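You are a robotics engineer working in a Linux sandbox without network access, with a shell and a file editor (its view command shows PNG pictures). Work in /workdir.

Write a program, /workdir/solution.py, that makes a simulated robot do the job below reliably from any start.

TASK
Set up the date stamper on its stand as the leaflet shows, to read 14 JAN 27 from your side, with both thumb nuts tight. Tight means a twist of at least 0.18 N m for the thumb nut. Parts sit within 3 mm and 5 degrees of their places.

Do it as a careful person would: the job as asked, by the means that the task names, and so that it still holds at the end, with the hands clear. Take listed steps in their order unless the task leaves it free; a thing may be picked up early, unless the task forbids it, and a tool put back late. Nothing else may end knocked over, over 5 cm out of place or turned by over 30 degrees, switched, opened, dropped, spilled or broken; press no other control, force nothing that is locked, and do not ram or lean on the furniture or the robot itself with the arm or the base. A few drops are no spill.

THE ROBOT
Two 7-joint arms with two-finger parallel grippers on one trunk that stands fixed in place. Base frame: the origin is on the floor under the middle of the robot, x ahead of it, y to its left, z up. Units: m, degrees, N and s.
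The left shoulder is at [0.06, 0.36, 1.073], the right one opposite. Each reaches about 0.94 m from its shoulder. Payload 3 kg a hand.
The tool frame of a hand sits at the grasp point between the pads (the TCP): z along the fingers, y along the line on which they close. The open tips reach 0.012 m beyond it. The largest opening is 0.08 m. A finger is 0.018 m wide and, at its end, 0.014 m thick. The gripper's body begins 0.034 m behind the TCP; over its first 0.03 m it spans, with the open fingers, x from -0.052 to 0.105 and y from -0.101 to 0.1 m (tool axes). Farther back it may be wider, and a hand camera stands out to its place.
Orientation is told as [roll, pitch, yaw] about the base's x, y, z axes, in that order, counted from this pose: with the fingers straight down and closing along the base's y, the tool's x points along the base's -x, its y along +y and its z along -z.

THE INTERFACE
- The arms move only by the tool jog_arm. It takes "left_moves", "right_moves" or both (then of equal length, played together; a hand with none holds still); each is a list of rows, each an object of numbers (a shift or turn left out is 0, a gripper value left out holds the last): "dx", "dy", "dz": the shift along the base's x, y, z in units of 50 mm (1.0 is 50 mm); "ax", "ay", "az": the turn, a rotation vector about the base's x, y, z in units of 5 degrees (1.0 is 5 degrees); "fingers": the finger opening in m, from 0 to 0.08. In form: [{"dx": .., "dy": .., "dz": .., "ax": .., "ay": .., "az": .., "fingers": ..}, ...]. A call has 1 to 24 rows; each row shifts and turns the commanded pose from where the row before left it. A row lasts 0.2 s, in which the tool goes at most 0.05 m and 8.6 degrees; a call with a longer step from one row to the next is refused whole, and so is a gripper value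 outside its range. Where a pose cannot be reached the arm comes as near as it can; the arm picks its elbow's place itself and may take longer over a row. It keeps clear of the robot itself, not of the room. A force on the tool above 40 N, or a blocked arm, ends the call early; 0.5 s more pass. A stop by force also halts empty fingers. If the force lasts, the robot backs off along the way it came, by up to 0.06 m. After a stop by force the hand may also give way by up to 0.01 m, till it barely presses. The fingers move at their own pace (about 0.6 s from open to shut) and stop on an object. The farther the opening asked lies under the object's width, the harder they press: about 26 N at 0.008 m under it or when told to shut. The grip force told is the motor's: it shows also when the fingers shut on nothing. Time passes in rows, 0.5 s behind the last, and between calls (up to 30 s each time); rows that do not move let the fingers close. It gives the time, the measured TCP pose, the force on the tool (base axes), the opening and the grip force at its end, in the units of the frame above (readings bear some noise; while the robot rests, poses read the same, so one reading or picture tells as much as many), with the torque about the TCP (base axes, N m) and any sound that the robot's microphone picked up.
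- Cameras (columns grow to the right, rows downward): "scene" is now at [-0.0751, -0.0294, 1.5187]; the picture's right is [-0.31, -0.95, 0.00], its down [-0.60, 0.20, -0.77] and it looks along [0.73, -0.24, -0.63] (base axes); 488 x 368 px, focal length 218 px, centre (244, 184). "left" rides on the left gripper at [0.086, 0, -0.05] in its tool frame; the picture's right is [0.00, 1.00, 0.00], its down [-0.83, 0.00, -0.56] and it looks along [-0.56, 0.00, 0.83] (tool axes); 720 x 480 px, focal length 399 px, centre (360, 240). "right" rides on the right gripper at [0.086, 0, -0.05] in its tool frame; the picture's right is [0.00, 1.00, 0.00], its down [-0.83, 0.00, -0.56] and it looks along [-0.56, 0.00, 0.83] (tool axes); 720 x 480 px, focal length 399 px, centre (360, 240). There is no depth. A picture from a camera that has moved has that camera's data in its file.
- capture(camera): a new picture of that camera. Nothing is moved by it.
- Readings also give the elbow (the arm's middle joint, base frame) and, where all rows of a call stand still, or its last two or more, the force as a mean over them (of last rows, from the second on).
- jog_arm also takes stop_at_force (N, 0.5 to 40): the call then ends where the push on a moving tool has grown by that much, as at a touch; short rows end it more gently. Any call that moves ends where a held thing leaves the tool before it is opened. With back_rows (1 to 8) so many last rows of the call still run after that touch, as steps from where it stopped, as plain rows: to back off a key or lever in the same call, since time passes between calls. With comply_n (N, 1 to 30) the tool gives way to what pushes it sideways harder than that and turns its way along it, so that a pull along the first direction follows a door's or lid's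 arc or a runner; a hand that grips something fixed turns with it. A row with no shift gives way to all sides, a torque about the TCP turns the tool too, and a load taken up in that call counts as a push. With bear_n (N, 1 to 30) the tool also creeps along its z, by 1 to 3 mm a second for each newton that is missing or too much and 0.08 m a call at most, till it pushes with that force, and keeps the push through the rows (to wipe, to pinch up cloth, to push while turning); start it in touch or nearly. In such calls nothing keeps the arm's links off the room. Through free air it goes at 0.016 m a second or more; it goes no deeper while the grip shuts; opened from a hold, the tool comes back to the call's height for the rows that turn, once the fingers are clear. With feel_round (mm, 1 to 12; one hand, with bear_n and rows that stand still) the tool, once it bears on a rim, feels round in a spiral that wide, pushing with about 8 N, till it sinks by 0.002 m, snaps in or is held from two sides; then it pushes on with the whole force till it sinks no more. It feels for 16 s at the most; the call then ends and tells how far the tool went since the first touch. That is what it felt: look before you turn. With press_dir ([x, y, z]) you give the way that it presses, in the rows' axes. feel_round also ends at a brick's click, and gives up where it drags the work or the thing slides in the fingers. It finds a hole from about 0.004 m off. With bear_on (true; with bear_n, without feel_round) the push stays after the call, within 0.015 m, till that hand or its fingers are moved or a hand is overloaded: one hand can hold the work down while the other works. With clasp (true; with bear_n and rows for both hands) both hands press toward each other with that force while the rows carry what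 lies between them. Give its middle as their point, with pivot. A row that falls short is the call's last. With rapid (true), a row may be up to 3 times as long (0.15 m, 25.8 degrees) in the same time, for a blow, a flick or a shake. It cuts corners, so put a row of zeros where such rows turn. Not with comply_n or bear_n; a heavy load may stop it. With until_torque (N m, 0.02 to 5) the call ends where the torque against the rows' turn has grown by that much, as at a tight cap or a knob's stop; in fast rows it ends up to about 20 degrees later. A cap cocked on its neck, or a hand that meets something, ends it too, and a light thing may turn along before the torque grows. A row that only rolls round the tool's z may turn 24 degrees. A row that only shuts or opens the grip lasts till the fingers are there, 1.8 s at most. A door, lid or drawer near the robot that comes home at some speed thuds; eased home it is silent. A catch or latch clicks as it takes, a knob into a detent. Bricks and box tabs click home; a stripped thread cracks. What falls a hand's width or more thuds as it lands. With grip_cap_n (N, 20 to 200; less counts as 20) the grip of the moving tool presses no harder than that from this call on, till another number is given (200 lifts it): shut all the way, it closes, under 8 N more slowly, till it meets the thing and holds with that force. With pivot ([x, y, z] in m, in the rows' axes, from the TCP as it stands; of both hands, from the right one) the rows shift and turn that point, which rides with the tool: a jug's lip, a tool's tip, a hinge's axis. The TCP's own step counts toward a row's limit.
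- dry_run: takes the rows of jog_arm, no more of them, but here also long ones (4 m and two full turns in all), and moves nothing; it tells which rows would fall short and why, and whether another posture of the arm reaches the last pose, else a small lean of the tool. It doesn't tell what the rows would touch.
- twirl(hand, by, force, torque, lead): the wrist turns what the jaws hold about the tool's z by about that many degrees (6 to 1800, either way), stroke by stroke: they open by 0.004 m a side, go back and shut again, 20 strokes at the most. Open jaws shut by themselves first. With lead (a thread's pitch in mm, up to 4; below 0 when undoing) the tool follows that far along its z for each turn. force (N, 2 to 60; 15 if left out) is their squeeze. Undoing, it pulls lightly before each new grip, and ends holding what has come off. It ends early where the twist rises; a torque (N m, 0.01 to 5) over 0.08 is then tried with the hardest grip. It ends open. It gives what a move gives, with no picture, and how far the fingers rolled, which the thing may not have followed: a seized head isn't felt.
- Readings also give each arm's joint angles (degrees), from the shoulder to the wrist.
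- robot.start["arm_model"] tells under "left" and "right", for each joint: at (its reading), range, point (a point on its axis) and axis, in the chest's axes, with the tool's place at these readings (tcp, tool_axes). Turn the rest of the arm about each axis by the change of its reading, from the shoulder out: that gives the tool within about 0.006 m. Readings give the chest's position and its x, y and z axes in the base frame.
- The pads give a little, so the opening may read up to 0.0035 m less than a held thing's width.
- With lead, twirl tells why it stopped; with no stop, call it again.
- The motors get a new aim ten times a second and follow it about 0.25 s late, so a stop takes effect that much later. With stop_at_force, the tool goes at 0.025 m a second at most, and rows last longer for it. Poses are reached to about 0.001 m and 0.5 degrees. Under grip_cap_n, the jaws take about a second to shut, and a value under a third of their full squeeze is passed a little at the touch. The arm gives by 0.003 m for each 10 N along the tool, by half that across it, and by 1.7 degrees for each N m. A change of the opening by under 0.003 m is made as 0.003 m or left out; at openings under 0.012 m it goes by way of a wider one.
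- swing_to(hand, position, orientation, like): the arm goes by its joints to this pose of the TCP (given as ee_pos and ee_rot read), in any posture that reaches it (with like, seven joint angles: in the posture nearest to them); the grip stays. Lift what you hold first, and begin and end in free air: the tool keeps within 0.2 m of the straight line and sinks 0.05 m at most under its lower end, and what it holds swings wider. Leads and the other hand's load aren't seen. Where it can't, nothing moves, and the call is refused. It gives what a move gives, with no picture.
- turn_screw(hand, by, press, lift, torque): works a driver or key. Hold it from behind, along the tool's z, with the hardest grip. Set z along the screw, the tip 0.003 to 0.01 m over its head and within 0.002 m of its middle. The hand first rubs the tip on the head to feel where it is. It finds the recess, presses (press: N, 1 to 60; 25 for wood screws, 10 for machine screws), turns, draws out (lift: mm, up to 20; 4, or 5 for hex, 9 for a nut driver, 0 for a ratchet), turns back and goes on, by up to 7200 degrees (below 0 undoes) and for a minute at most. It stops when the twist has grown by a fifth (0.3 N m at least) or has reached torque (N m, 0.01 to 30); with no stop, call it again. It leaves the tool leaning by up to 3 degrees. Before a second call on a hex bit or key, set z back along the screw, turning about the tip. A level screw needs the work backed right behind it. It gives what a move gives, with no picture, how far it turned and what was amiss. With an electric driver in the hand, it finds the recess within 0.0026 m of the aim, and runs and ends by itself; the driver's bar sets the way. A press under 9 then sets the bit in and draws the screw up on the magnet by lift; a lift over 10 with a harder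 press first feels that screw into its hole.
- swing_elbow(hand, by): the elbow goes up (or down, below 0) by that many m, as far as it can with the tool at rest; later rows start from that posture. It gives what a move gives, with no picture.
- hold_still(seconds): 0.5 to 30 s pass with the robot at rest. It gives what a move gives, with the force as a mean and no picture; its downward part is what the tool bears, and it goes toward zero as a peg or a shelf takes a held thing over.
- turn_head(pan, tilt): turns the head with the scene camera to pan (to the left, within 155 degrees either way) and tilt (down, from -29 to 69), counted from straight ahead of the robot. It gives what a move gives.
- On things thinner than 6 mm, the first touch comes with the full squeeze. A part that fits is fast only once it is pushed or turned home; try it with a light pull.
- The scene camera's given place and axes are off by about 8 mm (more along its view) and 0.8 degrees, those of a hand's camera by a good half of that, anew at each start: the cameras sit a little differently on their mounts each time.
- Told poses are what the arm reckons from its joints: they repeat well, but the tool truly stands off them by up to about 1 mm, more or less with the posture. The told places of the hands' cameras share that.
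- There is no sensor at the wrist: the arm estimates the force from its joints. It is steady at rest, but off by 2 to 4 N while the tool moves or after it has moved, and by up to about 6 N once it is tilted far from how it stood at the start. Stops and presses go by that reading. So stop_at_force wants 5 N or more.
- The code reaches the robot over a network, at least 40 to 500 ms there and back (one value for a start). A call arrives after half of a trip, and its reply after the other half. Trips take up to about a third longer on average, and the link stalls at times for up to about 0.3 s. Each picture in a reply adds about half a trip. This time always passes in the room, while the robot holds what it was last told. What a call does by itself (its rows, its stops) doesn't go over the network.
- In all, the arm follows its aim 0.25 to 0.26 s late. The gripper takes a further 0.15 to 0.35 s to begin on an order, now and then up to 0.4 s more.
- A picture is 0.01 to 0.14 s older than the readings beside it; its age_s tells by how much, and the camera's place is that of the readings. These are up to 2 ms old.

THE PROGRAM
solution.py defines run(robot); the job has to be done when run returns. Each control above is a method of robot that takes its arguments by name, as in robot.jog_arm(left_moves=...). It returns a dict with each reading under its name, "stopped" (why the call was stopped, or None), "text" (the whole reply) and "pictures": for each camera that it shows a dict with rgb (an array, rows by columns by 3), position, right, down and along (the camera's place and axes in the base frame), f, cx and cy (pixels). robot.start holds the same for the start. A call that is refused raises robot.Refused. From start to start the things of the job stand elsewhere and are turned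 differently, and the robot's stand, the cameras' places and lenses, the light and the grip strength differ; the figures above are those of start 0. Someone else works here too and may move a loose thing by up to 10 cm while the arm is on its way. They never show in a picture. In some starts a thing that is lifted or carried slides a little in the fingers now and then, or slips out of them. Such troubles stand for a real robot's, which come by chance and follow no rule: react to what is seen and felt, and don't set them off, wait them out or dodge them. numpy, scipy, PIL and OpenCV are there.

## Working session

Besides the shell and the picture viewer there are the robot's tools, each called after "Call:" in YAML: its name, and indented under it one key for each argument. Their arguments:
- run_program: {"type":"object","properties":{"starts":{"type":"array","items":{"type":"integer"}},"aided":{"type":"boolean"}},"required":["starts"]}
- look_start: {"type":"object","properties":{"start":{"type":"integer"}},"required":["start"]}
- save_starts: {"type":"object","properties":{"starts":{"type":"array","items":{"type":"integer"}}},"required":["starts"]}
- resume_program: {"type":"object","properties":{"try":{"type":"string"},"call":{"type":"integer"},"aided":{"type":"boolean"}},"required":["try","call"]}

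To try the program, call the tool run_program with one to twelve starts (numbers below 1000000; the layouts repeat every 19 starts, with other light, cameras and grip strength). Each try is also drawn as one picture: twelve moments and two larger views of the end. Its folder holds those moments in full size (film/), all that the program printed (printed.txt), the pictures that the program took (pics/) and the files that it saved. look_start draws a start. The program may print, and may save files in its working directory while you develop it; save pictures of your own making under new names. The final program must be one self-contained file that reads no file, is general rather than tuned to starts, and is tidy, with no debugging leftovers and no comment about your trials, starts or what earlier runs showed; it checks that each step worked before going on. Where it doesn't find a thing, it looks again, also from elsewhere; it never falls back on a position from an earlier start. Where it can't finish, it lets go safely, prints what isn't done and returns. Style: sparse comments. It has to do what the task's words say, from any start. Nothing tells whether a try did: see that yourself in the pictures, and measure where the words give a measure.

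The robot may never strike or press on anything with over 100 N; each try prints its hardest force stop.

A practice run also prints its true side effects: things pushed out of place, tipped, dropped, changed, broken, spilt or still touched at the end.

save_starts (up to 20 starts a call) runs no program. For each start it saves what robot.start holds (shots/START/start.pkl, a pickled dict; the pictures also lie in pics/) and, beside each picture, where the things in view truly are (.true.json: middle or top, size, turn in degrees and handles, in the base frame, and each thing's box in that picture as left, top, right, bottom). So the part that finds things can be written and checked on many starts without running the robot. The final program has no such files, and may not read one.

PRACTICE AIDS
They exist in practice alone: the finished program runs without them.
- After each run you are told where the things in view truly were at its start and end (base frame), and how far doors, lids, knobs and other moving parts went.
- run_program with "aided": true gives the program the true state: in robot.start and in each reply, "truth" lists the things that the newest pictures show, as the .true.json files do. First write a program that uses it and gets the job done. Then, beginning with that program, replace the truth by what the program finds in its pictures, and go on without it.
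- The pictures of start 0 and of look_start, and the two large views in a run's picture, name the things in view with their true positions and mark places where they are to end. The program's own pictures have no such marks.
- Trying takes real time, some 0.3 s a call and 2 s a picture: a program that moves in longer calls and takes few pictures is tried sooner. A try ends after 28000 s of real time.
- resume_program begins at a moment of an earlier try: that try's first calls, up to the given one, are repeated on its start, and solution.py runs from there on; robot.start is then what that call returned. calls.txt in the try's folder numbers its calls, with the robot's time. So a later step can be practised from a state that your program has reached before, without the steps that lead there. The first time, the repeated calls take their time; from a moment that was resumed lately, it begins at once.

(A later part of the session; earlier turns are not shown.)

```bash
cd /workdir/work; cat src/a_geom.py src/b_parts.py src/c_fit.py
```

```text
"""Assembles the date stamper on its stand so that it reads 14 JAN 27 from the robot's side."""
import collections
import contextlib
import copy
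import functools
import itertools

import cv2
import numpy as np
from scipy import ndimage
from scipy.spatial.transform import Rotation

MM = 0.001
UP = np.array([0.0, 0.0, 1.0])


# ---------------------------------------------------------------- poses

def turn(roll=0.0, pitch=0.0, yaw=0.0):
    a, b, c = np.radians([roll, pitch, yaw])
    ca, sa, cb, sb, cc, sc = np.cos(a), np.sin(a), np.cos(b), np.sin(b), np.cos(c), np.sin(c)
    return np.array([[cc * cb, cc * sb * sa - sc * ca, cc * sb * ca + sc * sa],
                     [sc * cb, sc * sb * sa + cc * ca, sc * sb * ca - cc * sa],
                     [-sb, cb * sa, cb * ca]])


def pose(p=(0, 0, 0), roll=0.0, pitch=0.0, yaw=0.0):
    T = np.eye(4)
    T[:3, :3], T[:3, 3] = turn(roll, pitch, yaw), p
    return T


def inverse(T):
    out = np.eye(4)
    out[:3, :3], out[:3, 3] = T[:3, :3].T, -T[:3, :3].T @ T[:3, 3]
    return out


def apply(T, points):
    return np.asarray(points) @ T[:3, :3].T + T[:3, 3]


def shifted(T, by):
    out = T.copy()
    out[:3, 3] += by
    return out


def nudged(T, x, about=(0, 0, 0)):
    """T shifted by x[:3] mm and turned by x[3:] degrees about its own point `about`."""
    out = np.eye(4)
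    out[:3, :3] = turn(*x[3:6]) @ T[:3, :3]
    out[:3, 3] = apply(T, about) + np.asarray(x[:3]) * MM - out[:3, :3] @ about
    return out


def wrap(angle, period=360.0):
    return (angle + period / 2) % period - period / 2


def heading(v):
    return np.degrees(np.arctan2(v[1], v[0]))


def tilt_of(T):
    return np.degrees(np.arccos(np.clip(T[2, 2], -1, 1)))


def angle_between(A, B):
    return np.degrees(np.arccos(np.clip((np.trace(A[:3, :3].T @ B[:3, :3]) - 1) / 2, -1, 1)))


def unit(v):
    return v / np.maximum(np.linalg.norm(v, axis=-1, keepdims=True), 1e-12)


# ---------------------------------------------------------------- shapes

def spread(a, b, step, ends=False):
    n = max(2, int(round(np.linalg.norm(np.subtract(b, a)) / step + 0.123)))
    s = np.linspace(0, 1, n + 1) if ends else (np.arange(n) + 0.5) / n
    return np.asarray(a) + np.multiply.outer(s, np.subtract(b, a))


class Shape:
    """Boxes (x0, x1, y0, y1, z0, z1), turned solids (x, y, [(r, z), ...]) and marks on them, given in mm."""

    def __init__(self, boxes=(), lathes=(), rings=(), lines=(), step=2.0, plain=()):
        self.boxes = np.array([*boxes, *plain], float).reshape(-1, 3, 2) * MM
        self.cones = np.array([(x, y, *a, *b) for x, y, outline in lathes
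                               for a, b in zip(outline, outline[1:])], float).reshape(-1, 6) * MM
        step *= MM
        edges = [self._box_edges(box, step) for box in self.boxes[:len(boxes)]]
        for a, b in np.array(lines, float).reshape(-1, 2, 3) * MM:
            points = spread(a, b, step)
            edges.append(np.c_[points, np.tile(unit(b - a), (len(points), 1))])
        for x, y, z, r in np.array(rings, float).reshape(-1, 4) * MM:
            a = spread(0, 2 * np.pi, min(0.35, step / r))
            c, s = np.cos(a), np.sin(a)
            edges.append(np.c_[x + r * c, y + r * s, z + 0 * a, -s, c, 0 * a])
        self.edges = np.vstack(edges + [np.zeros((0, 6))])
        self.flanks = np.array([(x, y, *rz, (r0 - r1) / (z1 - z0)) for x, y, r0, z0, r1, z1 in self.cones
                                for rz in spread((r0, z0), (r1, z1), step)]).reshape(-1, 5)
        self.planes = np.array([self._box_planes(b) for b in self.boxes] + [self._cone_planes(c) for c in self.cones])
        self.skin = self.surface(5 * MM)
        self.middle = (self.skin.min(0) + self.skin.max(0)) / 2
        self.radius = np.linalg.norm(self.skin - self.middle, axis=1).max()

    def _box_edges(self, box, step):
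        found = []
        for axis, i, j in itertools.product(range(3), (0, 1), (0, 1)):
            u, v = (axis + 1) % 3, (axis + 2) % 3
            ends = np.zeros((2, 3))
            ends[:, axis], ends[:, u], ends[:, v] = box[axis], box[u, i], box[v, j]
            points = spread(*ends, step)
            filled = 0
            for du, dv in itertools.product((-0.2 * MM, 0.2 * MM), repeat=2):
                q = (points + du * np.eye(3)[u] + dv * np.eye(3)[v])[:, None]
                filled = filled + ((q > self.boxes[..., 0]) & (q < self.boxes[..., 1])).all(2).any(1)
            points = points[filled % 2 == 1]
            found.append(np.c_[points, np.tile(np.eye(3)[axis], (len(points), 1))])
        return np.vstack(found)

    @staticmethod
    def _box_planes(box):
        planes = np.r_[np.c_[-np.eye(3), box[:, 0]], np.c_[np.eye(3), -box[:, 1]]]
        return np.r_[planes, planes]

    @staticmethod
    def _cone_planes(cone):
        x, y, r0, z0, r1, z1 = cone
        a = np.arange(10) * np.pi / 5
        slope = 0.94 * (r0 - r1) / (z1 - z0)
        sides = np.c_[np.cos(a), np.sin(a), slope + 0 * a, -np.cos(a) * x - np.sin(a) * y - 0.94 * r0 - slope * z0]
        return np.r_[sides, [[0, 0, -1, z0], [0, 0, 1, -z1]]]

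    def surface(self, step):
        points = []
        for box in self.boxes:
            grid = np.stack(np.meshgrid(*[spread(a, b, step, ends=True) for a, b in box]), -1).reshape(-1, 3)
            points.append(grid[np.isclose(grid[..., None], box).any((1, 2))])
        for x, y, r0, z0, r1, z1 in self.cones:
            corners = (0, z0), (r0, z0), (r1, z1), (0, z1)
            for r, z in np.vstack([spread(a, b, step, ends=True) for a, b in zip(corners, corners[1:])]):
                a = spread(0, 2 * np.pi, step / max(r, step))
                points.append(np.c_[x + r * np.cos(a), y + r * np.sin(a), z + 0 * a])
        return np.vstack(points)

    def cloud(self):
        return self.surface(1.4 * MM)

    def outline(self, eye):
        """Points and directions of all edges, with the turned solids' contours as seen from eye."""
        x, y, r, z, slope = self.flanks.T
        cosine = (r + slope * (z - eye[2])) / np.maximum(np.hypot(eye[0] - x, eye[1] - y), 1e-6)
        parts = [self.edges]
        for side in (-1, 1):
            a = np.arctan2(eye[1] - y, eye[0] - x) + side * np.arccos(np.clip(cosine, -1, 1))
            points = np.c_[x + r * np.cos(a), y + r * np.sin(a), z]
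            along = unit(np.cross(np.c_[np.cos(a), np.sin(a), slope], points - eye))
            parts.append(np.c_[points, along][abs(cosine) < 1])
        return np.vstack(parts)

    def hides(self, points, eye):
        """Which of the points this shape hides from eye, both in its own frame."""
        at_point = np.einsum('spk,nk->nsp', self.planes[..., :3], points, optimize=True) + self.planes[..., 3] + 0.06 * MM
        at_eye = self.planes[..., :3] @ eye + self.planes[..., 3] + 0.06 * MM
        cross = at_point / (at_point - at_eye + 1e-15)
        enter = np.where(at_point > 0, np.where(at_eye > 0, 2.0, cross), 0.0).max(2)
        leave = np.where(at_eye > 0, cross, 1.0).min(2)
        return (enter < leave).any(1)

    def distance(self, points):
        """Rough distance of points, given in the shape's frame, from it."""
        return (np.einsum('spk,nk->nsp', self.planes[..., :3], points, optimize=True) + self.planes[..., 3]).max(2).min(1)



# ---------------------------------------------------------------- the things (sizes in mm, origin under the middle)

# Hue in degrees, saturation and brightness beside the table's, each as (from, to).
COLOURS = dict(red=((-14, 10), (0.15, 1), (0.1, 9)), orange=((13, 30), (0.22, 1), (0.1, 9)),
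               blue=((-160, -120), (0.11, 1), (0.1, 9)), green=((85, 170), (0.08, 1), (0.08, 9)),
               brass=((37, 58), (0.17, 1), (0.06, 9)), wood=((22, 40), (0.08, 0.27), (0.2, 9)),
               black=((-999, 999), (-1, 0.1), (-1, 0.42)), dark=((-999, 999), (-1, 0.1), (-1, 0.62)),
               grey=((-999, 999), (-1, 0.08), (0.4, 9)))

LETTERING = """
...+##+...+####+.. ......+++..+++++..++++.+#+.. ..+###++.+#######+
..+####...#####+.. .....+###..#####+.+###+###.. .#######++#######+
.+#####..+#####+.. .....+###.+#####+.+###+###.. +#######++#######+
.+#####..+#####+.. .....+###.+#####+.+###+###.. +###+####....+###+
..+####..######+.. .....+###.+#####+.+#######.. +###+####....####.
...+###.+######+.. .....+###.+######.+#######.. +###+###+...+###+.
...+###.+##+###+.. .....+###.+##+###.+#######.. .++++###+...+###+.
...+###++##+###+.. .....+###.+##+###.+#######.. ....+###+...####..
...+###+###+###+.. .+##++###+###+###++#######.. ...+###+...+###+..
...+###+###+###+.. .+##++###+###+###++#######.. ..+###+....+###...
...+###+###+####.. .+##++###+###+###++#######.. ..####.....####...
...+############+. .+##++###+#######++#######.. .+###+....+###+...
...+############+. .+#######+#######++##+####.. .####+++..+###+...
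...+###+++++###+.. .+######++###++##++##++###.. +#######+.+###+...
...+###.....###+.. ..+#####.+###.+##++##++###.. +########.####....
...+##+.....+#++.. ...++++...+++..+++++++.+++.. +#######+.+##+....
...+###++######+.. ...######++#####++#####+.... ..+###+....+###+..
..+####+#######+.. ..+######+######++######+... .+######..+######.
.+#####+#######+.. ..+######+######++#######... .#######++#######+
.+#####+###++++... ..+###++++###++..+###+###... +###+###++###+###+
..+####+####+++... ..+###+...###+...+##++###... +###.+###+##+.+#+.
...+###+#######+.. ..+###++++###+...+###+###... +###.+###+###.....
...+###+#######+.. ..+######+#####+++######+... .++++###++######+.
...+###+###+####.. ..+######+######++######+... ....+###++#######.
...+###++++++###.. ..+####+++######++###+###... ...+###+.+#######+
...+###++++++###+. ..+###+...###++..+###+###+.. ...###+..+##++###+
...+###+###++###+. ..+###....###+...+###+###+.. ..+###...+##+.###+
...+###+###++###.. ..+###....###+...+###+###+.. .+###+...+##+.###+
...+###+########.. ..+###....####++++###+###+.. .####+++++###+###+
...+###+#######+.. ..+###+...######++#######... +#######++#######.
...+###++######+.. ...###....######++######+... +#######+.+#####+.
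...++++..++#++.... ...+#+....++#+++++++++++.... .+++++++...+++++..
"""


class Kind:
    """A sort of thing: its shape, where it bears its colour, and how it can rest (roll, pitch, period of its yaw)."""

    def __init__(self, shape, colour, rests=((0, 0, 180),), painted=None, word=None, contrast=1.0):
        self.shape, self.colour, self.contrast, self.ink = shape, colour, contrast, None
        self.rests = []
        for roll, pitch, period in rests:
            rest = pose(roll=roll, pitch=pitch)
            self.rests.append((shifted(rest, -UP * apply(rest, shape.skin)[:, 2].min()), period))
        painted = painted or shape
        skin = painted.skin[np.linspace(0, len(painted.skin) - 1, 60).astype(int)]
        self.paint = skin + 1.5 * MM * unit(painted.middle - skin)
        if word is not None:
            ink = np.array([['.+#'.index(c) for c in row] for row in LETTERING.split()[word % 3::3]], float)
            self.ink = np.roll(np.split(ink, 2), word // 3, 0)
            _, rows, columns = self.ink.shape
            row, column = np.indices((rows, columns)).reshape(2, -1) + 0.5
            self.letters = np.c_[column - columns / 2, rows / 2 - row, 31 + 0 * row] * MM


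def both_ends(boxes):
    return [*boxes, *[(-b[1], -b[0], *b[2:]) for b in boxes]]


def border(x0, x1, y0, y1):
    corners = [(x0, y0, 0), (x1, y0, 0), (x1, y1, 0), (x0, y1, 0)]
    return list(zip(corners, corners[1:] + corners[:1]))


def type_block(half, colour, word):
    shape = Shape([(-half, half, -10.35, 10.35, 18.3, 31), (2 - half, half - 2, -7.87, 7.87, 2.3, 18.3)], step=1.5,
                  plain=[(2.7 - half, half - 2.7, -7.2, 7.2, 0, 2.3)])
    return Kind(shape, colour, [(0, 0, 180), (81, 0, 360), (0, 83, 360), (180, 0, 180)],
                Shape(plain=[(1 - half, half - 1, -9, 9, 8, 27)]), word)


STUDS = (-60, 60)
KNOB = (0, 0, [(10.7, 5.6), (7.9, 12), (7.9, 21.8), (15.2, 32.8), (15.9, 46), (14.5, 50.4), (8, 53.7)])

STAND = Kind(Shape([(-94.4, 94.4, -39.65, 39.65, 4.5, 21.1)] + both_ends(
    [(52.5, 81.8, -25.9, 25.9, 21.1, 29), (52.5, 81.8, 21.85, 25.9, 29, 35), (52.5, 81.8, -25.9, -21.85, 29, 35),
     (76.7, 81.8, -21.85, 21.85, 29, 35)]), plain=[(-85, 85, -30, 30, 0, 4.5)], step=3), 'dark', contrast=0.75)
FRAME = Kind(Shape([(-75, 75, 8.35, 20, 0, 14), (-75, 75, -20, -8.35, 0, 14)] + both_ends(
    [(13.9, 20.1, -8.35, 8.35, 0, 14), (38.9, 75, -8.35, 8.35, 0, 14)]), [(x, 0, [(2.9, 14), (2.9, 44)]) for x in STUDS]),
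    'grey', [(0, 0, 180), (90, 0, 360), (120, 0, 360)], Shape(plain=[(-75, 75, 12, 20, 6, 14), (-75, 75, -20, -12, 6, 14)]))
HANDLE = Kind(Shape([(-75, 75, -14, 14, 0, 5.6)], [KNOB], [(x, 0, 5.6, 3.35) for x in STUDS]),
              'wood', [(0, 0, 180), (87, 0, 360)], Shape(lathes=[KNOB]))
NUT = Kind(Shape([], [(0, 0, [(13, 4.3), (13, 12.4)]), (0, 0, [(6, 0), (6, 4.3)])],
                 [(0, 0, 12.4, 12.8), (0, 0, 4.3, 12.8), (0, 0, 12.4, 3.5), (0, 0, 0, 3.5)], step=1.5),
           'brass', [(0, 0, 1), (180, 0, 1), (90, 0, 360)])
DAY, MONTH, YEAR = type_block(10.82, 'red', 0), type_block(15.35, 'blue', 1), type_block(10.82, 'black', 2)
SPARES = [type_block(10.82, 'orange', 3), type_block(15.35, 'green', 4), type_block(10.82, 'grey', 5)]
BOARD = Kind(Shape([(-85, 85, -57.5, 57.5, 0, 8)], step=5), 'wood')
LEAFLET = Kind(Shape(plain=[(-210, 210, 0, 300, -8, 0)], step=6, lines=[
    *border(-210, 210, 0, 300), *border(-201, 201, 8, 94), *border(19, 181, 11.5, 80), *border(35, 165, 28, 63)]),
    'dark', [(60.65, 0, 360)], Shape(plain=[(20, 180, 14, 24, 0, 0), (20, 180, 68, 78, 0, 0)]))
PAD = Shape(plain=[(-9, 9, -1, 14, -6, 11.5), (-12, 12, 9, 30, -36, -4), (-14, 14, 20, 45, -60, -22)])

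# ---------------------------------------------------------------- pictures and edge fitting

TOOL_DOWN = pose(pitch=180)
CAMERA_MOUNT = pose((0.086, 0, -0.05), roll=-34.29, yaw=90)
MOUNT_SPREADS = [10, 10, 10, 0.45, 0.45, 0.45]


class View:
    """A hand camera's picture. All views share `mount` and `white`, so that calibrating corrects them all."""

    def __init__(self, picture, tool, opening, mount=CAMERA_MOUNT, white=None, held=()):
        self.rgb = np.asarray(picture['rgb'])
        self.image = cv2.GaussianBlur(self.rgb.astype(np.float32), (0, 0), 0.6)
        self.f = picture['f']
        self.centre = np.array([picture['cx'], picture['cy']]) - 0.5
        self.size = np.array(self.rgb.shape[1::-1])
        self.tool, self.opening, self.mount, self.white, self.held = tool, opening, mount, white, list(held)
        self.colours = {}
        grey = self.rgb.mean(2).astype(np.float32)
        self.grain = max(0.5, 1.5 * float(np.median(abs(grey - cv2.blur(grey, (5, 5))))))

    @property
    def camera(self):
        return self.tool @ self.mount

    @property
    def eye(self):
        return self.camera[:3, 3]

    def pixels(self, seen):
        return self.centre + self.f * seen[..., :2] / np.maximum(seen[..., 2:], 1e-3)

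    def project(self, points):
        return self.pixels(apply(inverse(self.camera), points))

    def scale(self, point):
        """Pixels to the millimetre at that point."""
        return self.f * MM / np.linalg.norm(point - self.eye)

    def inside(self, uv, margin=2):
        return ((uv >= margin) & (uv <= self.size - 1 - margin)).all(-1)

    def sample(self, uv, image=None):
        flat = uv.reshape(-1, *uv.shape[-2:]) if uv.ndim > 2 else uv[None]
        out = cv2.remap(self.image if image is None else image, flat.astype(np.float32), None, cv2.INTER_LINEAR,
                        borderMode=cv2.BORDER_REPLICATE)
        return out.reshape(uv.shape[:-1] + out.shape[2:])

    def own_bodies(self):
        return [(shape, self.tool @ T) for shape, T in finger_bodies(self.opening) + self.held]

    def clear(self):
        """1 where the picture shows the room, 0 on the hand and its load."""
        mask = np.pad(np.ones(self.size[::-1] - 12, np.float32), 6)
        for shape, T in self.own_bodies():
            boxes = [list(itertools.product(*box)) for box in shape.boxes] if shape is PAD else [shape.skin]
            for points in boxes:
                cv2.fillConvexPoly(mask, cv2.convexHull(self.project(apply(T, points)).astype(np.int32)), 0)
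        return mask

    def colour(self, name):
        if name not in self.colours:
            self.colours[name] = colour_match(self.image / self.white, name)
        return self.colours[name]

    def visible(self, points, bodies):
        eye = self.eye
        keep = self.inside(self.project(points))
        for shape, T in bodies:
            back = inverse(T)
            local, local_eye = apply(back, points), apply(back, eye)
            ray = unit(local - local_eye)
            near = keep & (np.linalg.norm(np.cross(ray, shape.middle - local_eye), axis=1) < shape.radius + MM)
            if near.any():
                keep[near] = ~shape.hides(local[near], local_eye)
        return keep

    def edges(self, shape, T, others=()):
        edges = shape.outline(apply(inverse(T), self.eye))
        return Edges(self, edges[self.visible(apply(T, edges[:, :3]), [(shape, T), *others, *self.own_bodies()])])


class Edges:
    """Edge points of a body, and the edges that lie near them in a view."""

    def __init__(self, view, edges):
        self.view, self.points, self.along = view, edges[:, :3], edges[:, 3:]

    def search(self, to_camera, reach):
        view = self.view
        self.uv = view.pixels(apply(to_camera, self.points))
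        along = unit(view.pixels(apply(to_camera, self.points + 0.1 * MM * self.along)) - self.uv)
        self.normal = along[:, ::-1] * (-1, 1)
        self.offsets = np.zeros((len(self.uv), 1))
        self.weights = np.zeros((len(self.uv), 1))
        if not len(self.uv):
            return self
        across = np.arange(-int(reach) - 2, int(reach) + 3.0)
        uv = (self.uv[:, None, None] + np.arange(-3, 4.0, 1.5)[:, None, None] * along[:, None, None]
              + across[:, None] * self.normal[:, None, None])
        profile = view.sample(uv).mean(1)
        slope = np.linalg.norm(profile[:, 2:] - profile[:, :-2], axis=2) / (2 * np.sqrt(3))
        a, b, c = slope[:, :-2], slope[:, 1:-1], slope[:, 2:]
        self.offsets = across[2:-2] + np.clip(0.5 * (a - c) / np.minimum(a - 2 * b + c, -1e-6), -0.5, 0.5)
        strength = np.maximum(b - 0.3 * view.grain - 0.3, 0)
        self.weights = np.where((b >= a) & (b > c), strength / (strength + 1.5 + 0.02 * profile.mean(2)[:, 2:-2]), 0)
        return self

    def match(self, to_camera, width):
        """Per edge point: the distance in pixels from its likeliest picture edge, and that edge's weight."""
        moved = ((self.view.pixels(apply(to_camera, self.points)) - self.uv) * self.normal).sum(1)
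        errors = moved[:, None] - self.offsets
        weights = self.weights * np.exp(-0.5 * (errors / width) ** 2)
        rows, best = np.arange(len(moved)), weights.argmax(1)
        return errors[rows, best], weights[rows, best]

    def jacobian(self, to_camera):
        """How the errors change with the twelve entries of to_camera."""
        seen = apply(to_camera, self.points)
        g = np.c_[self.normal, -(self.normal * seen[:, :2]).sum(1) / seen[:, 2]] * self.view.f / seen[:, 2:]
        return (g[:, :, None] * np.c_[self.points, np.ones(len(seen))][:, None]).reshape(-1, 12)


def align(edge_sets, transforms, x, spreads, widths):
    """Moves x until the edges, placed in their cameras by transforms(x), lie on the pictures' edges.

    spreads tell how far each unknown is expected to lie from zero."""
    x = np.array(x, float)
    stiffness = 1 / np.square(spreads)
    for width in widths:
        for edges, T in zip(edge_sets, transforms(x)):
            edges.search(T, 2.5 * width + 1)
        for _ in range(3):
            now = np.array(transforms(x))
            change = np.array([np.array(transforms(x + 0.01 * e)) - now for e in np.eye(len(x))]) / 0.01
            H, g = np.diag(stiffness), stiffness * x
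            for k, edges in enumerate(edge_sets):
                errors, weights = edges.match(now[k], width)
                J = edges.jacobian(now[k]) @ change[:, k, :3].reshape(-1, 12).T
                weights = weights / max(width, 1.0) ** 2
                H, g = H + (J.T * weights) @ J, g + J.T @ (weights * errors)
            x -= np.linalg.solve(H, g)
    return x



def finger_bodies(opening):
    return [(PAD, pose((0, opening / 2, 0))), (PAD, pose((0, -opening / 2, 0), yaw=180))]


def pad_edges(views):
    """The outline of the dark finger pads, in the median of pictures taken with one opening."""
    first = views[0]
    picture = dict(rgb=np.median([v.rgb for v in views], 0), f=first.f, cx=first.centre[0] + 0.5, cy=first.centre[1] + 0.5)
    lines = [((10.01, 8.83, -4.7), (10.01, 8.83, 8)), ((9, 7.77, -5.68), (-6.3, 7.77, -5.68)),
             ((-7.29, 1, -5.68), (-7.29, 6.8, -5.68)), ((8, 2, 10.69), (8, 7.8, 10.69))]
    lines = np.array(lines) + (0, first.opening / 2 / MM, 0)
    outline = Shape(lines=np.r_[lines, lines * (1, -1, 1)], plain=[(0, 1, 0, 1, -200, -199)], step=0.6)
    return Edges(View(picture, np.eye(4), first.opening), outline.edges)


def seat_camera(pads):
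    """Shift and turn of the camera on its mount (mm, degrees), told by where the pads show."""
    grey = pads.view.image.mean(2)
    dark = grey < 0.45 * np.median(grey)
    away = (ndimage.distance_transform_edt(dark) + ndimage.distance_transform_edt(~dark)).astype(np.float32)
    shifts = np.stack(np.meshgrid(*[np.arange(-n, n + 1, 2.0) for n in (20, 20, 36)]), -1).reshape(-1, 3)
    uv = pads.view.pixels(apply(inverse(CAMERA_MOUNT), pads.points[::3]) - shifts[:, None] * MM)
    misfit = np.where(pads.view.inside(uv), np.minimum(pads.view.sample(uv, away), 10), 6).mean(1)
    x = np.r_[CAMERA_MOUNT[:3, :3] @ shifts[misfit.argmin()], 0, 0, 0]
    return align([pads], lambda x: [inverse(nudged(CAMERA_MOUNT, x))], x, MOUNT_SPREADS, (4, 3, 2, 1))
```

```bash
cd /workdir/work; cat src/d_find.py src/e_scene.py
```

```text
# ---------------------------------------------------------------- finding things

CELL, BORDER = 0.002, 120
SURE, LIKELY = 0.5, 0.36
FLAT = (4, 4, 0.02, 0.02, 0.02, 6)
ASKEW = (4, 4, 4, 8, 8, 8)


class Body:
    def __init__(self, kind, T, score=1.0):
        self.kind, self.T, self.score = kind, T, score

    @property
    def middle(self):
        return apply(self.T, self.kind.shape.middle)

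    @property
    def solid(self):
        return self.kind.shape, self.T


def colour_match(rgb, name):
    """How well colours, given in parts of the table's, agree with a named colour: 0 to 1."""
    r, g, b = np.moveaxis(rgb, -1, 0)
    u, v = (2 * r - g - b) / 6 ** 0.5, (g - b) / 2 ** 0.5
    values = np.degrees(np.arctan2(v, u)), np.hypot(u, v) / (r + g + b + 0.06), (r + g + b) / 3
    match = 1
    for value, (low, high), soft in zip(values, COLOURS[name], (6, 0.05, 0.16)):
        match = match * np.clip(0.5 + np.minimum(value - low, high - value) / soft, 0, 1)
    return match.astype(np.float32)


class Sweep:
    """What the views agree on at any height over a patch of the table, as maps with rows along x."""

    def __init__(self, views, low, high):
        self.low = np.array(low, float)
        self.size = np.ceil((np.array(high) - low) / CELL).astype(int)
        self.points = self.low + np.moveaxis(np.indices(self.size), 0, -1) * CELL
        self.views, self.cache = views, {}
        self.nearness = [(0.09 / (np.square(self.points - v.eye[:2]).sum(2) + 0.06)).astype(np.float32) ** 3 for v in views]

    def warp(self, view, image, z, fine=1):
        step, corner = CELL / fine, self.low - CELL * (fine - 1) / (2 * fine)
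        lens = np.array([[view.f, 0, view.centre[0]], [0, view.f, view.centre[1]], [0, 0, 1]])
        H = lens @ inverse(view.camera)[:3] @ np.array([[0, step, corner[0]], [step, 0, corner[1]], [0, 0, z], [0, 0, 1]])
        return cv2.warpPerspective(image, H, tuple(self.size[::-1] * fine), flags=cv2.INTER_LINEAR | cv2.WARP_INVERSE_MAP)

    def edge_maps(self, view, z):
        image = self.warp(view, view.image, z, fine=2)
        gx, gy = [cv2.Sobel(image, -1, 1 - k, k, scale=1 / 8) for k in (1, 0)]
        third = np.full((1, 3), 1 / 3)
        xx, yy, xy, light = [cv2.transform(a, third) for a in (gx * gx, gy * gy, gx * gy, image)]
        scale = xx + yy + (0.6 + 0.3 * view.grain + 0.025 * light) ** 2
        maps = cv2.GaussianBlur(cv2.merge([(yy - xx) / scale, -2 * xy / scale]), (0, 0), 0.9)
        return cv2.resize(maps, tuple(self.size[::-1]), interpolation=cv2.INTER_AREA)

    def level(self, name, z):
        """Maps of a colour, or for 'edges' of the cosine and sine of twice their direction."""
        step = CELL if name == 'edges' else 3 * CELL
        key = name, round(z / step)
        if key not in self.cache:
            z, total, weight = key[1] * step, 0, 0.03
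            for view, nearness in zip(self.views, self.nearness):
                trust = self.warp(view, view.clear, z) * nearness
                maps = self.edge_maps(view, z) if name == 'edges' else self.warp(view, view.colour(name), z)[..., None]
                total, weight = total + np.moveaxis(maps, 2, 0) * trust, weight + trust
            self.cache[key] = np.pad(total / weight, ((0, 0), (BORDER, BORDER), (BORDER, BORDER)))
        return self.cache[key]

    def gather(self, name, points, weights):
        total = np.zeros(self.size, np.float32)
        for (i, j), z, factors in zip(np.round(points[:, :2] / CELL).astype(int) + BORDER, points[:, 2], weights):
            for image, factor in zip(self.level(name, z), factors):
                cv2.scaleAdd(image[i:i + self.size[0], j:j + self.size[1]], float(factor), total, total)
        return total / len(points)

    def guesses(self, kind, rest, yaws, z, allowed, count):
        """The likeliest poses of a thing that rests at height z."""
        shape, above = kind.shape, apply(inverse(rest), 9 * UP)
        edges = shape.outline(above)
        edges = edges[~shape.hides(edges[:, :3], above) & (abs(edges[:, 3:] @ rest[2, :3]) < 0.3)
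                      & (apply(rest, edges[:, :3])[:, 2] < 0.09)]
        edges = edges[np.linspace(0, len(edges) - 1, min(len(edges), 110)).astype(int)]
        centred = shifted(rest, (*-apply(rest, edges[:, :3].mean(0))[:2], z))
        best, best_yaw = np.zeros(self.size, np.float32), np.zeros(self.size)
        for yaw in yaws:
            T = pose(yaw=yaw) @ centred
            angle = 2 * np.arctan2(edges[:, 3:] @ T[1, :3], edges[:, 3:] @ T[0, :3])
            score = self.gather('edges', apply(T, edges[:, :3]), np.c_[np.cos(angle), np.sin(angle)])
            score *= np.minimum(2 * self.gather(kind.colour, apply(T, kind.paint[::3]), np.ones((20, 1))), 1)
            best_yaw[score > best] = yaw
            np.maximum(best, score, out=best)
        best *= allowed
        peaks = np.argwhere((best == ndimage.maximum_filter(best, 7)) & (best > max(0.02, 0.4 * best.max())))
        peaks = sorted(map(tuple, peaks), key=lambda p: -best[p])[:count]
        return [pose((*self.points[p], 0), yaw=best_yaw[p]) @ centred for p in peaks]


def views_of(body, views, most=4):
    seeing = [v for v in views if v.inside(v.project(body.middle), -v.f * body.kind.shape.radius)]
    return sorted(seeing, key=lambda v: np.linalg.norm(v.eye - body.middle) + (not v.visible(body.middle[None], v.own_bodies())[0]))[:most]


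def fitted(body, views, others, spreads=FLAT, slack=3.0, axes=np.eye(4)):
    """The body, moved onto its edges in the views and scored. It may begin about `slack` mm off."""
    shape, T = body.solid
    views = views_of(body, views)
    sets = [e for e in (v.edges(shape, T, others) for v in views) if len(e.points) > 8]
    if not sets:
        return Body(body.kind, T, 0.0)
    cameras, start = [inverse(e.view.camera) @ axes for e in sets], inverse(axes) @ T
    widths = np.geomspace(max(1.5, slack * sets[0].view.scale(body.middle)), 1, 5)
    x = align(sets, lambda x: cameras @ nudged(start, x, shape.middle), np.zeros(6), spreads, widths)
    return scored(Body(body.kind, axes @ nudged(start, x, shape.middle)), views, others)


def scored(body, views, others):
    """Scores a body by the share of its edges that show."""
    edges = []
    for view in views:
        T, width = inverse(view.camera) @ body.T, max(1.2, 0.5 * view.scale(body.middle))
        edges.extend(view.edges(*body.solid, others).search(T, 3 * width).match(T, width)[1])
    body.score = sum(edges) / (len(edges) + 10) / body.kind.contrast
    return body


def colouring(body, views, others):
    """How well a body shows its colour: 0 to 1."""
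    paint, matches = apply(body.T, body.kind.paint), []
    for view in views_of(body, views):
        seen = paint[view.visible(paint, [*others, *view.own_bodies()])]
        if len(seen):
            matches.extend(view.sample(view.project(seen), view.colour(body.kind.colour)))
    return min(1.0, np.mean(matches) / 0.5) if len(matches) > 10 else 1.0


def legibility(body, views, others):
    """Correlations of what shows on top of a block with its own word and with its rival's; middling if the top is hidden."""
    points, found, weights = apply(body.T, body.kind.letters), [(0.6, 0.0)], [1e-3]
    shifts = np.array(list(itertools.product(np.linspace(-1, 1, 5), repeat=2))) * MM @ body.T[:3, :2].T
    for view in views_of(body, views):
        keep = view.visible(points, [*others, *view.own_bodies()])
        facing = unit(view.eye - points[0]) @ body.T[:3, 2]
        if keep.mean() > 0.7 and facing > 0.25:
            seen = view.sample(view.project(points + shifts[:, None])).min(2)
            patches = np.r_[body.kind.ink, seen.reshape(-1, *body.kind.ink.shape[1:])]
            patches = patches - ndimage.gaussian_filter(patches, (0, 2.5, 2.5))
            found.append(np.corrcoef(patches.reshape(len(patches), -1)[:, keep])[:2, 2:].max(1))
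            weights.append(facing ** 2)
    return np.average(np.nan_to_num(found), 0, weights)


def read(body, views, others):
    """A standing block turned the way that its lettering runs, and how well that reads: 0 for the wrong word."""
    if body.kind.ink is None or tilt_of(body.T) > 45:
        return body, 1.0
    turned = [Body(body.kind, body.T @ pose(yaw=a), body.score) for a in (0, 90, 180, 270)]
    own, rival = np.array([legibility(b, views, others) for b in turned]).T
    own[0] += 0.02
    best = fitted(turned[own.argmax()], views, others, slack=0.7) if own.argmax() else body
    return best, 0.0 if rival.max() > max(own.max(), 0.7) else np.clip((own.max() - 0.25) / 0.45, 0.01, 1.3)


# ---------------------------------------------------------------- the scene

KINDS = {'leaflet': LEAFLET, 'stand': STAND, 'board': BOARD, 'frame': FRAME, 'handle': HANDLE, 'day': DAY, 'month': MONTH,
         'first nut': NUT, 'second nut': NUT, 'spare day': SPARES[0], 'spare month': SPARES[1], 'year': YEAR,
         'spare year': SPARES[2]}
BLOCKS, NUTS = ('day', 'month', 'year'), ('first nut', 'second nut')

# In the leaflet's order: each part's base, its places on that, and its height over them where it first meets the base (mm).
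Seat = collections.namedtuple('Seat', 'base places entry')
SEATS = {'frame': Seat('stand', [(0, 0, 29.7)], 6),
         **{name: Seat('frame', [(x, 0, -3.9)], 18) for name, x in zip(BLOCKS, (-29.5, 0, 29.5))},
         'handle': Seat('frame', [(0, 0, 27.2)], 17),
         **{name: Seat('frame', [(x, 0, 33.3) for x in STUDS], 11) for name in NUTS}}
THREAD_START = 6.3 * MM
WORKPLACE = np.array([(0.5, -0.84), (1.02, 0.2)])


class Relief:
    """The height of the table and the things on it, cell by cell."""
    LOW, SIZE = np.array([0.2, -1.1]), (520, 780)
    POINTS = LOW + np.moveaxis(np.indices(SIZE), 0, -1) * CELL

    def __init__(self, table, solids, margin=0.0, clutter=None):
        self.z = np.full(self.SIZE, table, np.float32)
        if clutter is not None:
            self.z[clutter] += 45 * MM
        # To the left lies another workplace, which is kept clear of.
        self.z += (self.POINTS[..., 1] > 0.14) * np.clip(1.8 * (self.POINTS[..., 0] - 0.79), 0.02, 0.27)
        for shape, T in solids:
            points = apply(T, shape.cloud)
            np.maximum.at(self.z, self.cells(points), points[:, 2].astype(np.float32))
        self.z = grown(self.z, margin)

    @classmethod
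    def cells(cls, points):
        return tuple(np.clip(((points[..., k] - cls.LOW[k]) / CELL + 0.5).astype(np.int32), 0, cls.SIZE[k] - 1) for k in (0, 1))

    def gap(self, points):
        return (points[..., 2] - self.z[self.cells(points)]).min(-1)


def grown(image, margin):
    size = 2 * int(round(margin / CELL)) + 1
    return cv2.dilate(image.astype(np.float32), cv2.getStructuringElement(cv2.MORPH_ELLIPSE, (size, size)))


class Scene:
    def __init__(self):
        self.table, self.front = 0.73, 0.0
        self.bodies = {}
        self.doubted = []
        self.clutter = np.zeros(Relief.SIZE, bool)

    def solids(self, *without):
        return [body.solid for name, body in self.bodies.items() if name not in without]

    def relief(self, margin, *without, cautious=False):
        return Relief(self.table, self.solids(*without), margin, self.clutter if cautious else None)

    def goals(self, name, turns=None):
        """The poses in which a part counts as seated, with the date reading from the robot's side."""
        base = self.bodies[SEATS[name].base].T
        base = base @ pose(yaw=180) if base[1, 0] > 0 else base
        turns = turns or {FRAME: (0, 180), HANDLE: (0, 180), NUT: range(0, 360, 15)}.get(KINDS[name], (0,))
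        goals = [base @ pose(np.multiply(place, MM), yaw=yaw) for place in SEATS[name].places for yaw in turns]
        rivals = [self.bodies[n].middle for n in NUTS if name in NUTS and n != name and n in self.bodies]
        return [T for T in goals if all(np.linalg.norm(T[:2, 3] - p[:2]) > 6 * MM for p in rivals)]

    def sits(self, name):
        base = SEATS[name].base
        if name not in self.bodies or base not in self.bodies or base in SEATS and not self.sits(base):
            return False
        T = self.bodies[name].T
        for goal in self.goals(name):
            off = (T - goal)[:3, 3]
            if name in NUTS:
                off[2] -= np.clip(off[2], 0, THREAD_START)
            if np.linalg.norm(off) < 2.8 * MM and angle_between(T, goal) < (11 if name in NUTS else 4):
                return True
        return False

    def judged(self, name, T, views, slack=3.0, floor=None, known=False):
        """The thing fitted to the views from about T on: level as it is, or askew where that is clearly better.

        A known thing is judged by its edges alone, since glare may hide its colour and lettering."""
        others = self.solids(name)
        body = fitted(Body(KINDS[name], T), views, others, slack=slack)
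        colour = 1.0 if known else colouring(body, views, others)
        if body.score * colour < 0.6 * LIKELY:
            return Body(body.kind, T, 0.0)
        if floor is not None:
            askew = fitted(body, views, others, ASKEW, slack=2)
            if askew.score > body.score + 0.1 and floor.gap(apply(askew.T, body.kind.shape.skin)) < 2 * MM:
                body = askew
        body, lettering = read(body, views, others)
        body.score *= lettering > 0 if known else colour * lettering
        return body

    def confirm(self, name, views, slack=3.0, askew=False, known=True):
        """Corrects the pose of a thing, and of what sits on it, if it shows about where it is believed to be."""
        old = self.bodies[name]
        body = self.judged(name, old.T, views, slack, self.relief(0, name) if askew else None, known)
        log('    confirm', name, body.score, (body.T - old.T)[:3, 3] / MM, angle_between(body.T, old.T))  #dbg
        if body.score < (LIKELY if known else SURE):
            return False
        if name in ('stand', 'frame') and angle_between(body.T, old.T) < 20:
            for part in [part for part in SEATS if self.sits(part)]:
                self.bodies[part] = Body(KINDS[part], body.T @ inverse(old.T) @ self.bodies[part].T)
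        self.bodies[name] = body
        return True

    def search(self, name, sweep, hints=(), plainly=False):
        """Looks for a thing at the hinted poses, then all over: plainly standing on the table, or in any way that it can rest."""
        kind, floor = KINDS[name], self.relief(0, name)
        ground = floor.z[Relief.cells(sweep.points)]
        levels = [self.table] + [T[2, 3] + shape.boxes[0, 2, 1] for shape, T in self.solids(name)
                                 if shape in (BOARD.shape, STAND.shape, FRAME.shape) and kind.shape.radius < 0.09]

        def rounds():
            yield hints
            for (rest, period), z in list(itertools.product(kind.rests, levels))[:1 if plainly else None]:
                allowed = grown(abs(ground - z) < 2 * MM, 4 * MM) * (sweep.points[..., 0] > self.front)
                yaws = np.arange(-120, -60, 1.5) if kind is LEAFLET else np.arange(0, period, min(12, 0.17 / kind.shape.radius))
                yield sweep.guesses(kind, rest, yaws, z, allowed, 8) if allowed.any() else []

        def merit(body):
            return body.score * 0.8 ** sum(np.linalg.norm(body.middle - p) < 6 * MM for p in self.doubted)

        best = Body(kind, np.eye(4), 0.0)
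        for guesses in rounds():
            for T in guesses:
                body = self.judged(name, T, sweep.views, 8 if kind is LEAFLET else 3, None if plainly else floor)
                if body.score >= LIKELY and merit(body) > merit(best) and not self.overlaps(body, name):
                    best = body
            if merit(best) > SURE:
                break
        self.bodies.pop(name, None)
        if best.score:
            self.bodies[name] = best

    def overlaps(self, body, name):
        points = apply(body.T, np.r_[body.kind.shape.skin, body.kind.paint])
        return points[:, 2].min() < self.table - 3 * MM or any(
            np.linalg.norm(apply(T, shape.middle) - body.middle) < 8 * MM
            or shape.distance(apply(inverse(T), points)).min() < -3 * MM for shape, T in self.solids(name))

    def take_stock(self, views, held=None):
        """Keeps the things that still show where they were, and searches for the others."""
        sweep, known = Sweep(views, *WORKPLACE), dict(self.bodies)
        covered = [name for name in BLOCKS if self.sits(name)]
        for name in known:
            doubted = any(np.linalg.norm(known[name].middle - p) < 6 * MM for p in self.doubted)
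            if name == held or doubted or not self.confirm(name, views, known=False):
                del self.bodies[name]
        for name in KINDS:
            if name in covered and self.sits('handle'):
                self.bodies[name] = Body(KINDS[name], self.goals(name)[0])
            if name in self.bodies or name == held:
                continue
            hints = [known[name].T] if name in known else []
            if name in SEATS and SEATS[name].base in self.bodies and known:
                heights = np.linspace(0, THREAD_START, 4) if name in NUTS else [0]
                hints += [shifted(T, z * UP) for T in self.goals(name, (0,)) for z in heights]
            self.search(name, sweep, hints)
        self.find_clutter(sweep)

    def find_front(self, sweep):
        across = sweep.level('edges', self.table)[0, BORDER:-BORDER, BORDER:-BORDER].mean(1)
        self.front = sweep.low[0] + CELL * across[:int(0.17 / CELL)].argmin()

    def find_clutter(self, sweep):
        """Marks what has not the table's colour and is none of the known things."""
        plain = sweep.level('grey', self.table)[0, BORDER:-BORDER, BORDER:-BORDER] > 0.2
        self.clutter[Relief.cells(sweep.points)] = ndimage.binary_opening(~plain, iterations=3)
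        self.clutter &= (self.relief(14 * MM).z < self.table + MM) & (Relief.POINTS[..., 0] > self.front + 0.01)

    def free_spots(self, name, near, shoulders, count=4):
        """Roomy places on the table, well within reach, to put a thing down."""
        points = Relief.POINTS
        free = (self.relief(0, name, cautious=True).z < self.table + MM) & (points[..., 0] > self.front + 0.01)
        free &= points[..., 1] > WORKPLACE[0, 1] + 0.08
        room = ndimage.distance_transform_edt(free) * CELL
        merit = np.minimum(room, KINDS[name].shape.radius + 0.03)
        merit -= 0.02 * np.linalg.norm(points - near[:2], axis=2)
        merit[room < 0.025] = -1
        for shoulder in shoulders:
            merit[np.linalg.norm(points - shoulder[:2], axis=2) > (0.74 if shoulder[1] < 0 else 0.84)] = -1
        spots = []
        while len(spots) < count and merit.max() > -1:
            spots.append(points[np.unravel_index(merit.argmax(), merit.shape)])
            merit[np.linalg.norm(points - spots[-1], axis=2) < 0.06] = -1
        return spots


def calibrate(scene, views, pads, x):
    """Fits the camera's seat, the table's height and the things' places to all views at once."""
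    names = [name for name in scene.bodies if name != 'leaflet']
    sets = [(k, view.edges(*scene.bodies[name].solid, scene.solids(name)))
            for k, name in enumerate(names) for view in views_of(scene.bodies[name], views, 5)]
    sets = [(k, edges) for k, edges in sets if len(edges.points) > 8]

    def places(x):
        return [nudged(scene.bodies[name].T, (dx, dy, x[6], 0, 0, yaw)) for name, (dx, dy, yaw) in zip(names, x[7:].reshape(-1, 3))]

    def transforms(x):
        camera, bodies = inverse(nudged(CAMERA_MOUNT, x)), places(x)
        return [camera] + [camera @ inverse(edges.view.tool) @ bodies[k] for k, edges in sets]

    x = align([pads] + [edges for _, edges in sets], transforms, np.r_[x, np.zeros(1 + 3 * len(names))],
              MOUNT_SPREADS + [5] + [3] * 3 * len(names), (3, 2, 1.5, 1, 1))
    for name, T in zip(names, places(x)):
        scene.bodies[name].T = T
    scene.table += x[6] * MM
    return nudged(CAMERA_MOUNT, x)


def table_colour(views, table):
    grid = np.stack(np.meshgrid(np.arange(0.6, 0.8, 0.01), np.arange(-0.75, 0.1, 0.01), [table]), -1).reshape(-1, 3)
    colours = np.vstack([v.sample(v.project(grid[v.visible(grid, v.own_bodies())])) for v in views])
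    light = colours.mean(1, keepdims=True) + 1
    return np.median(colours / light, 0) * np.median(light)
```

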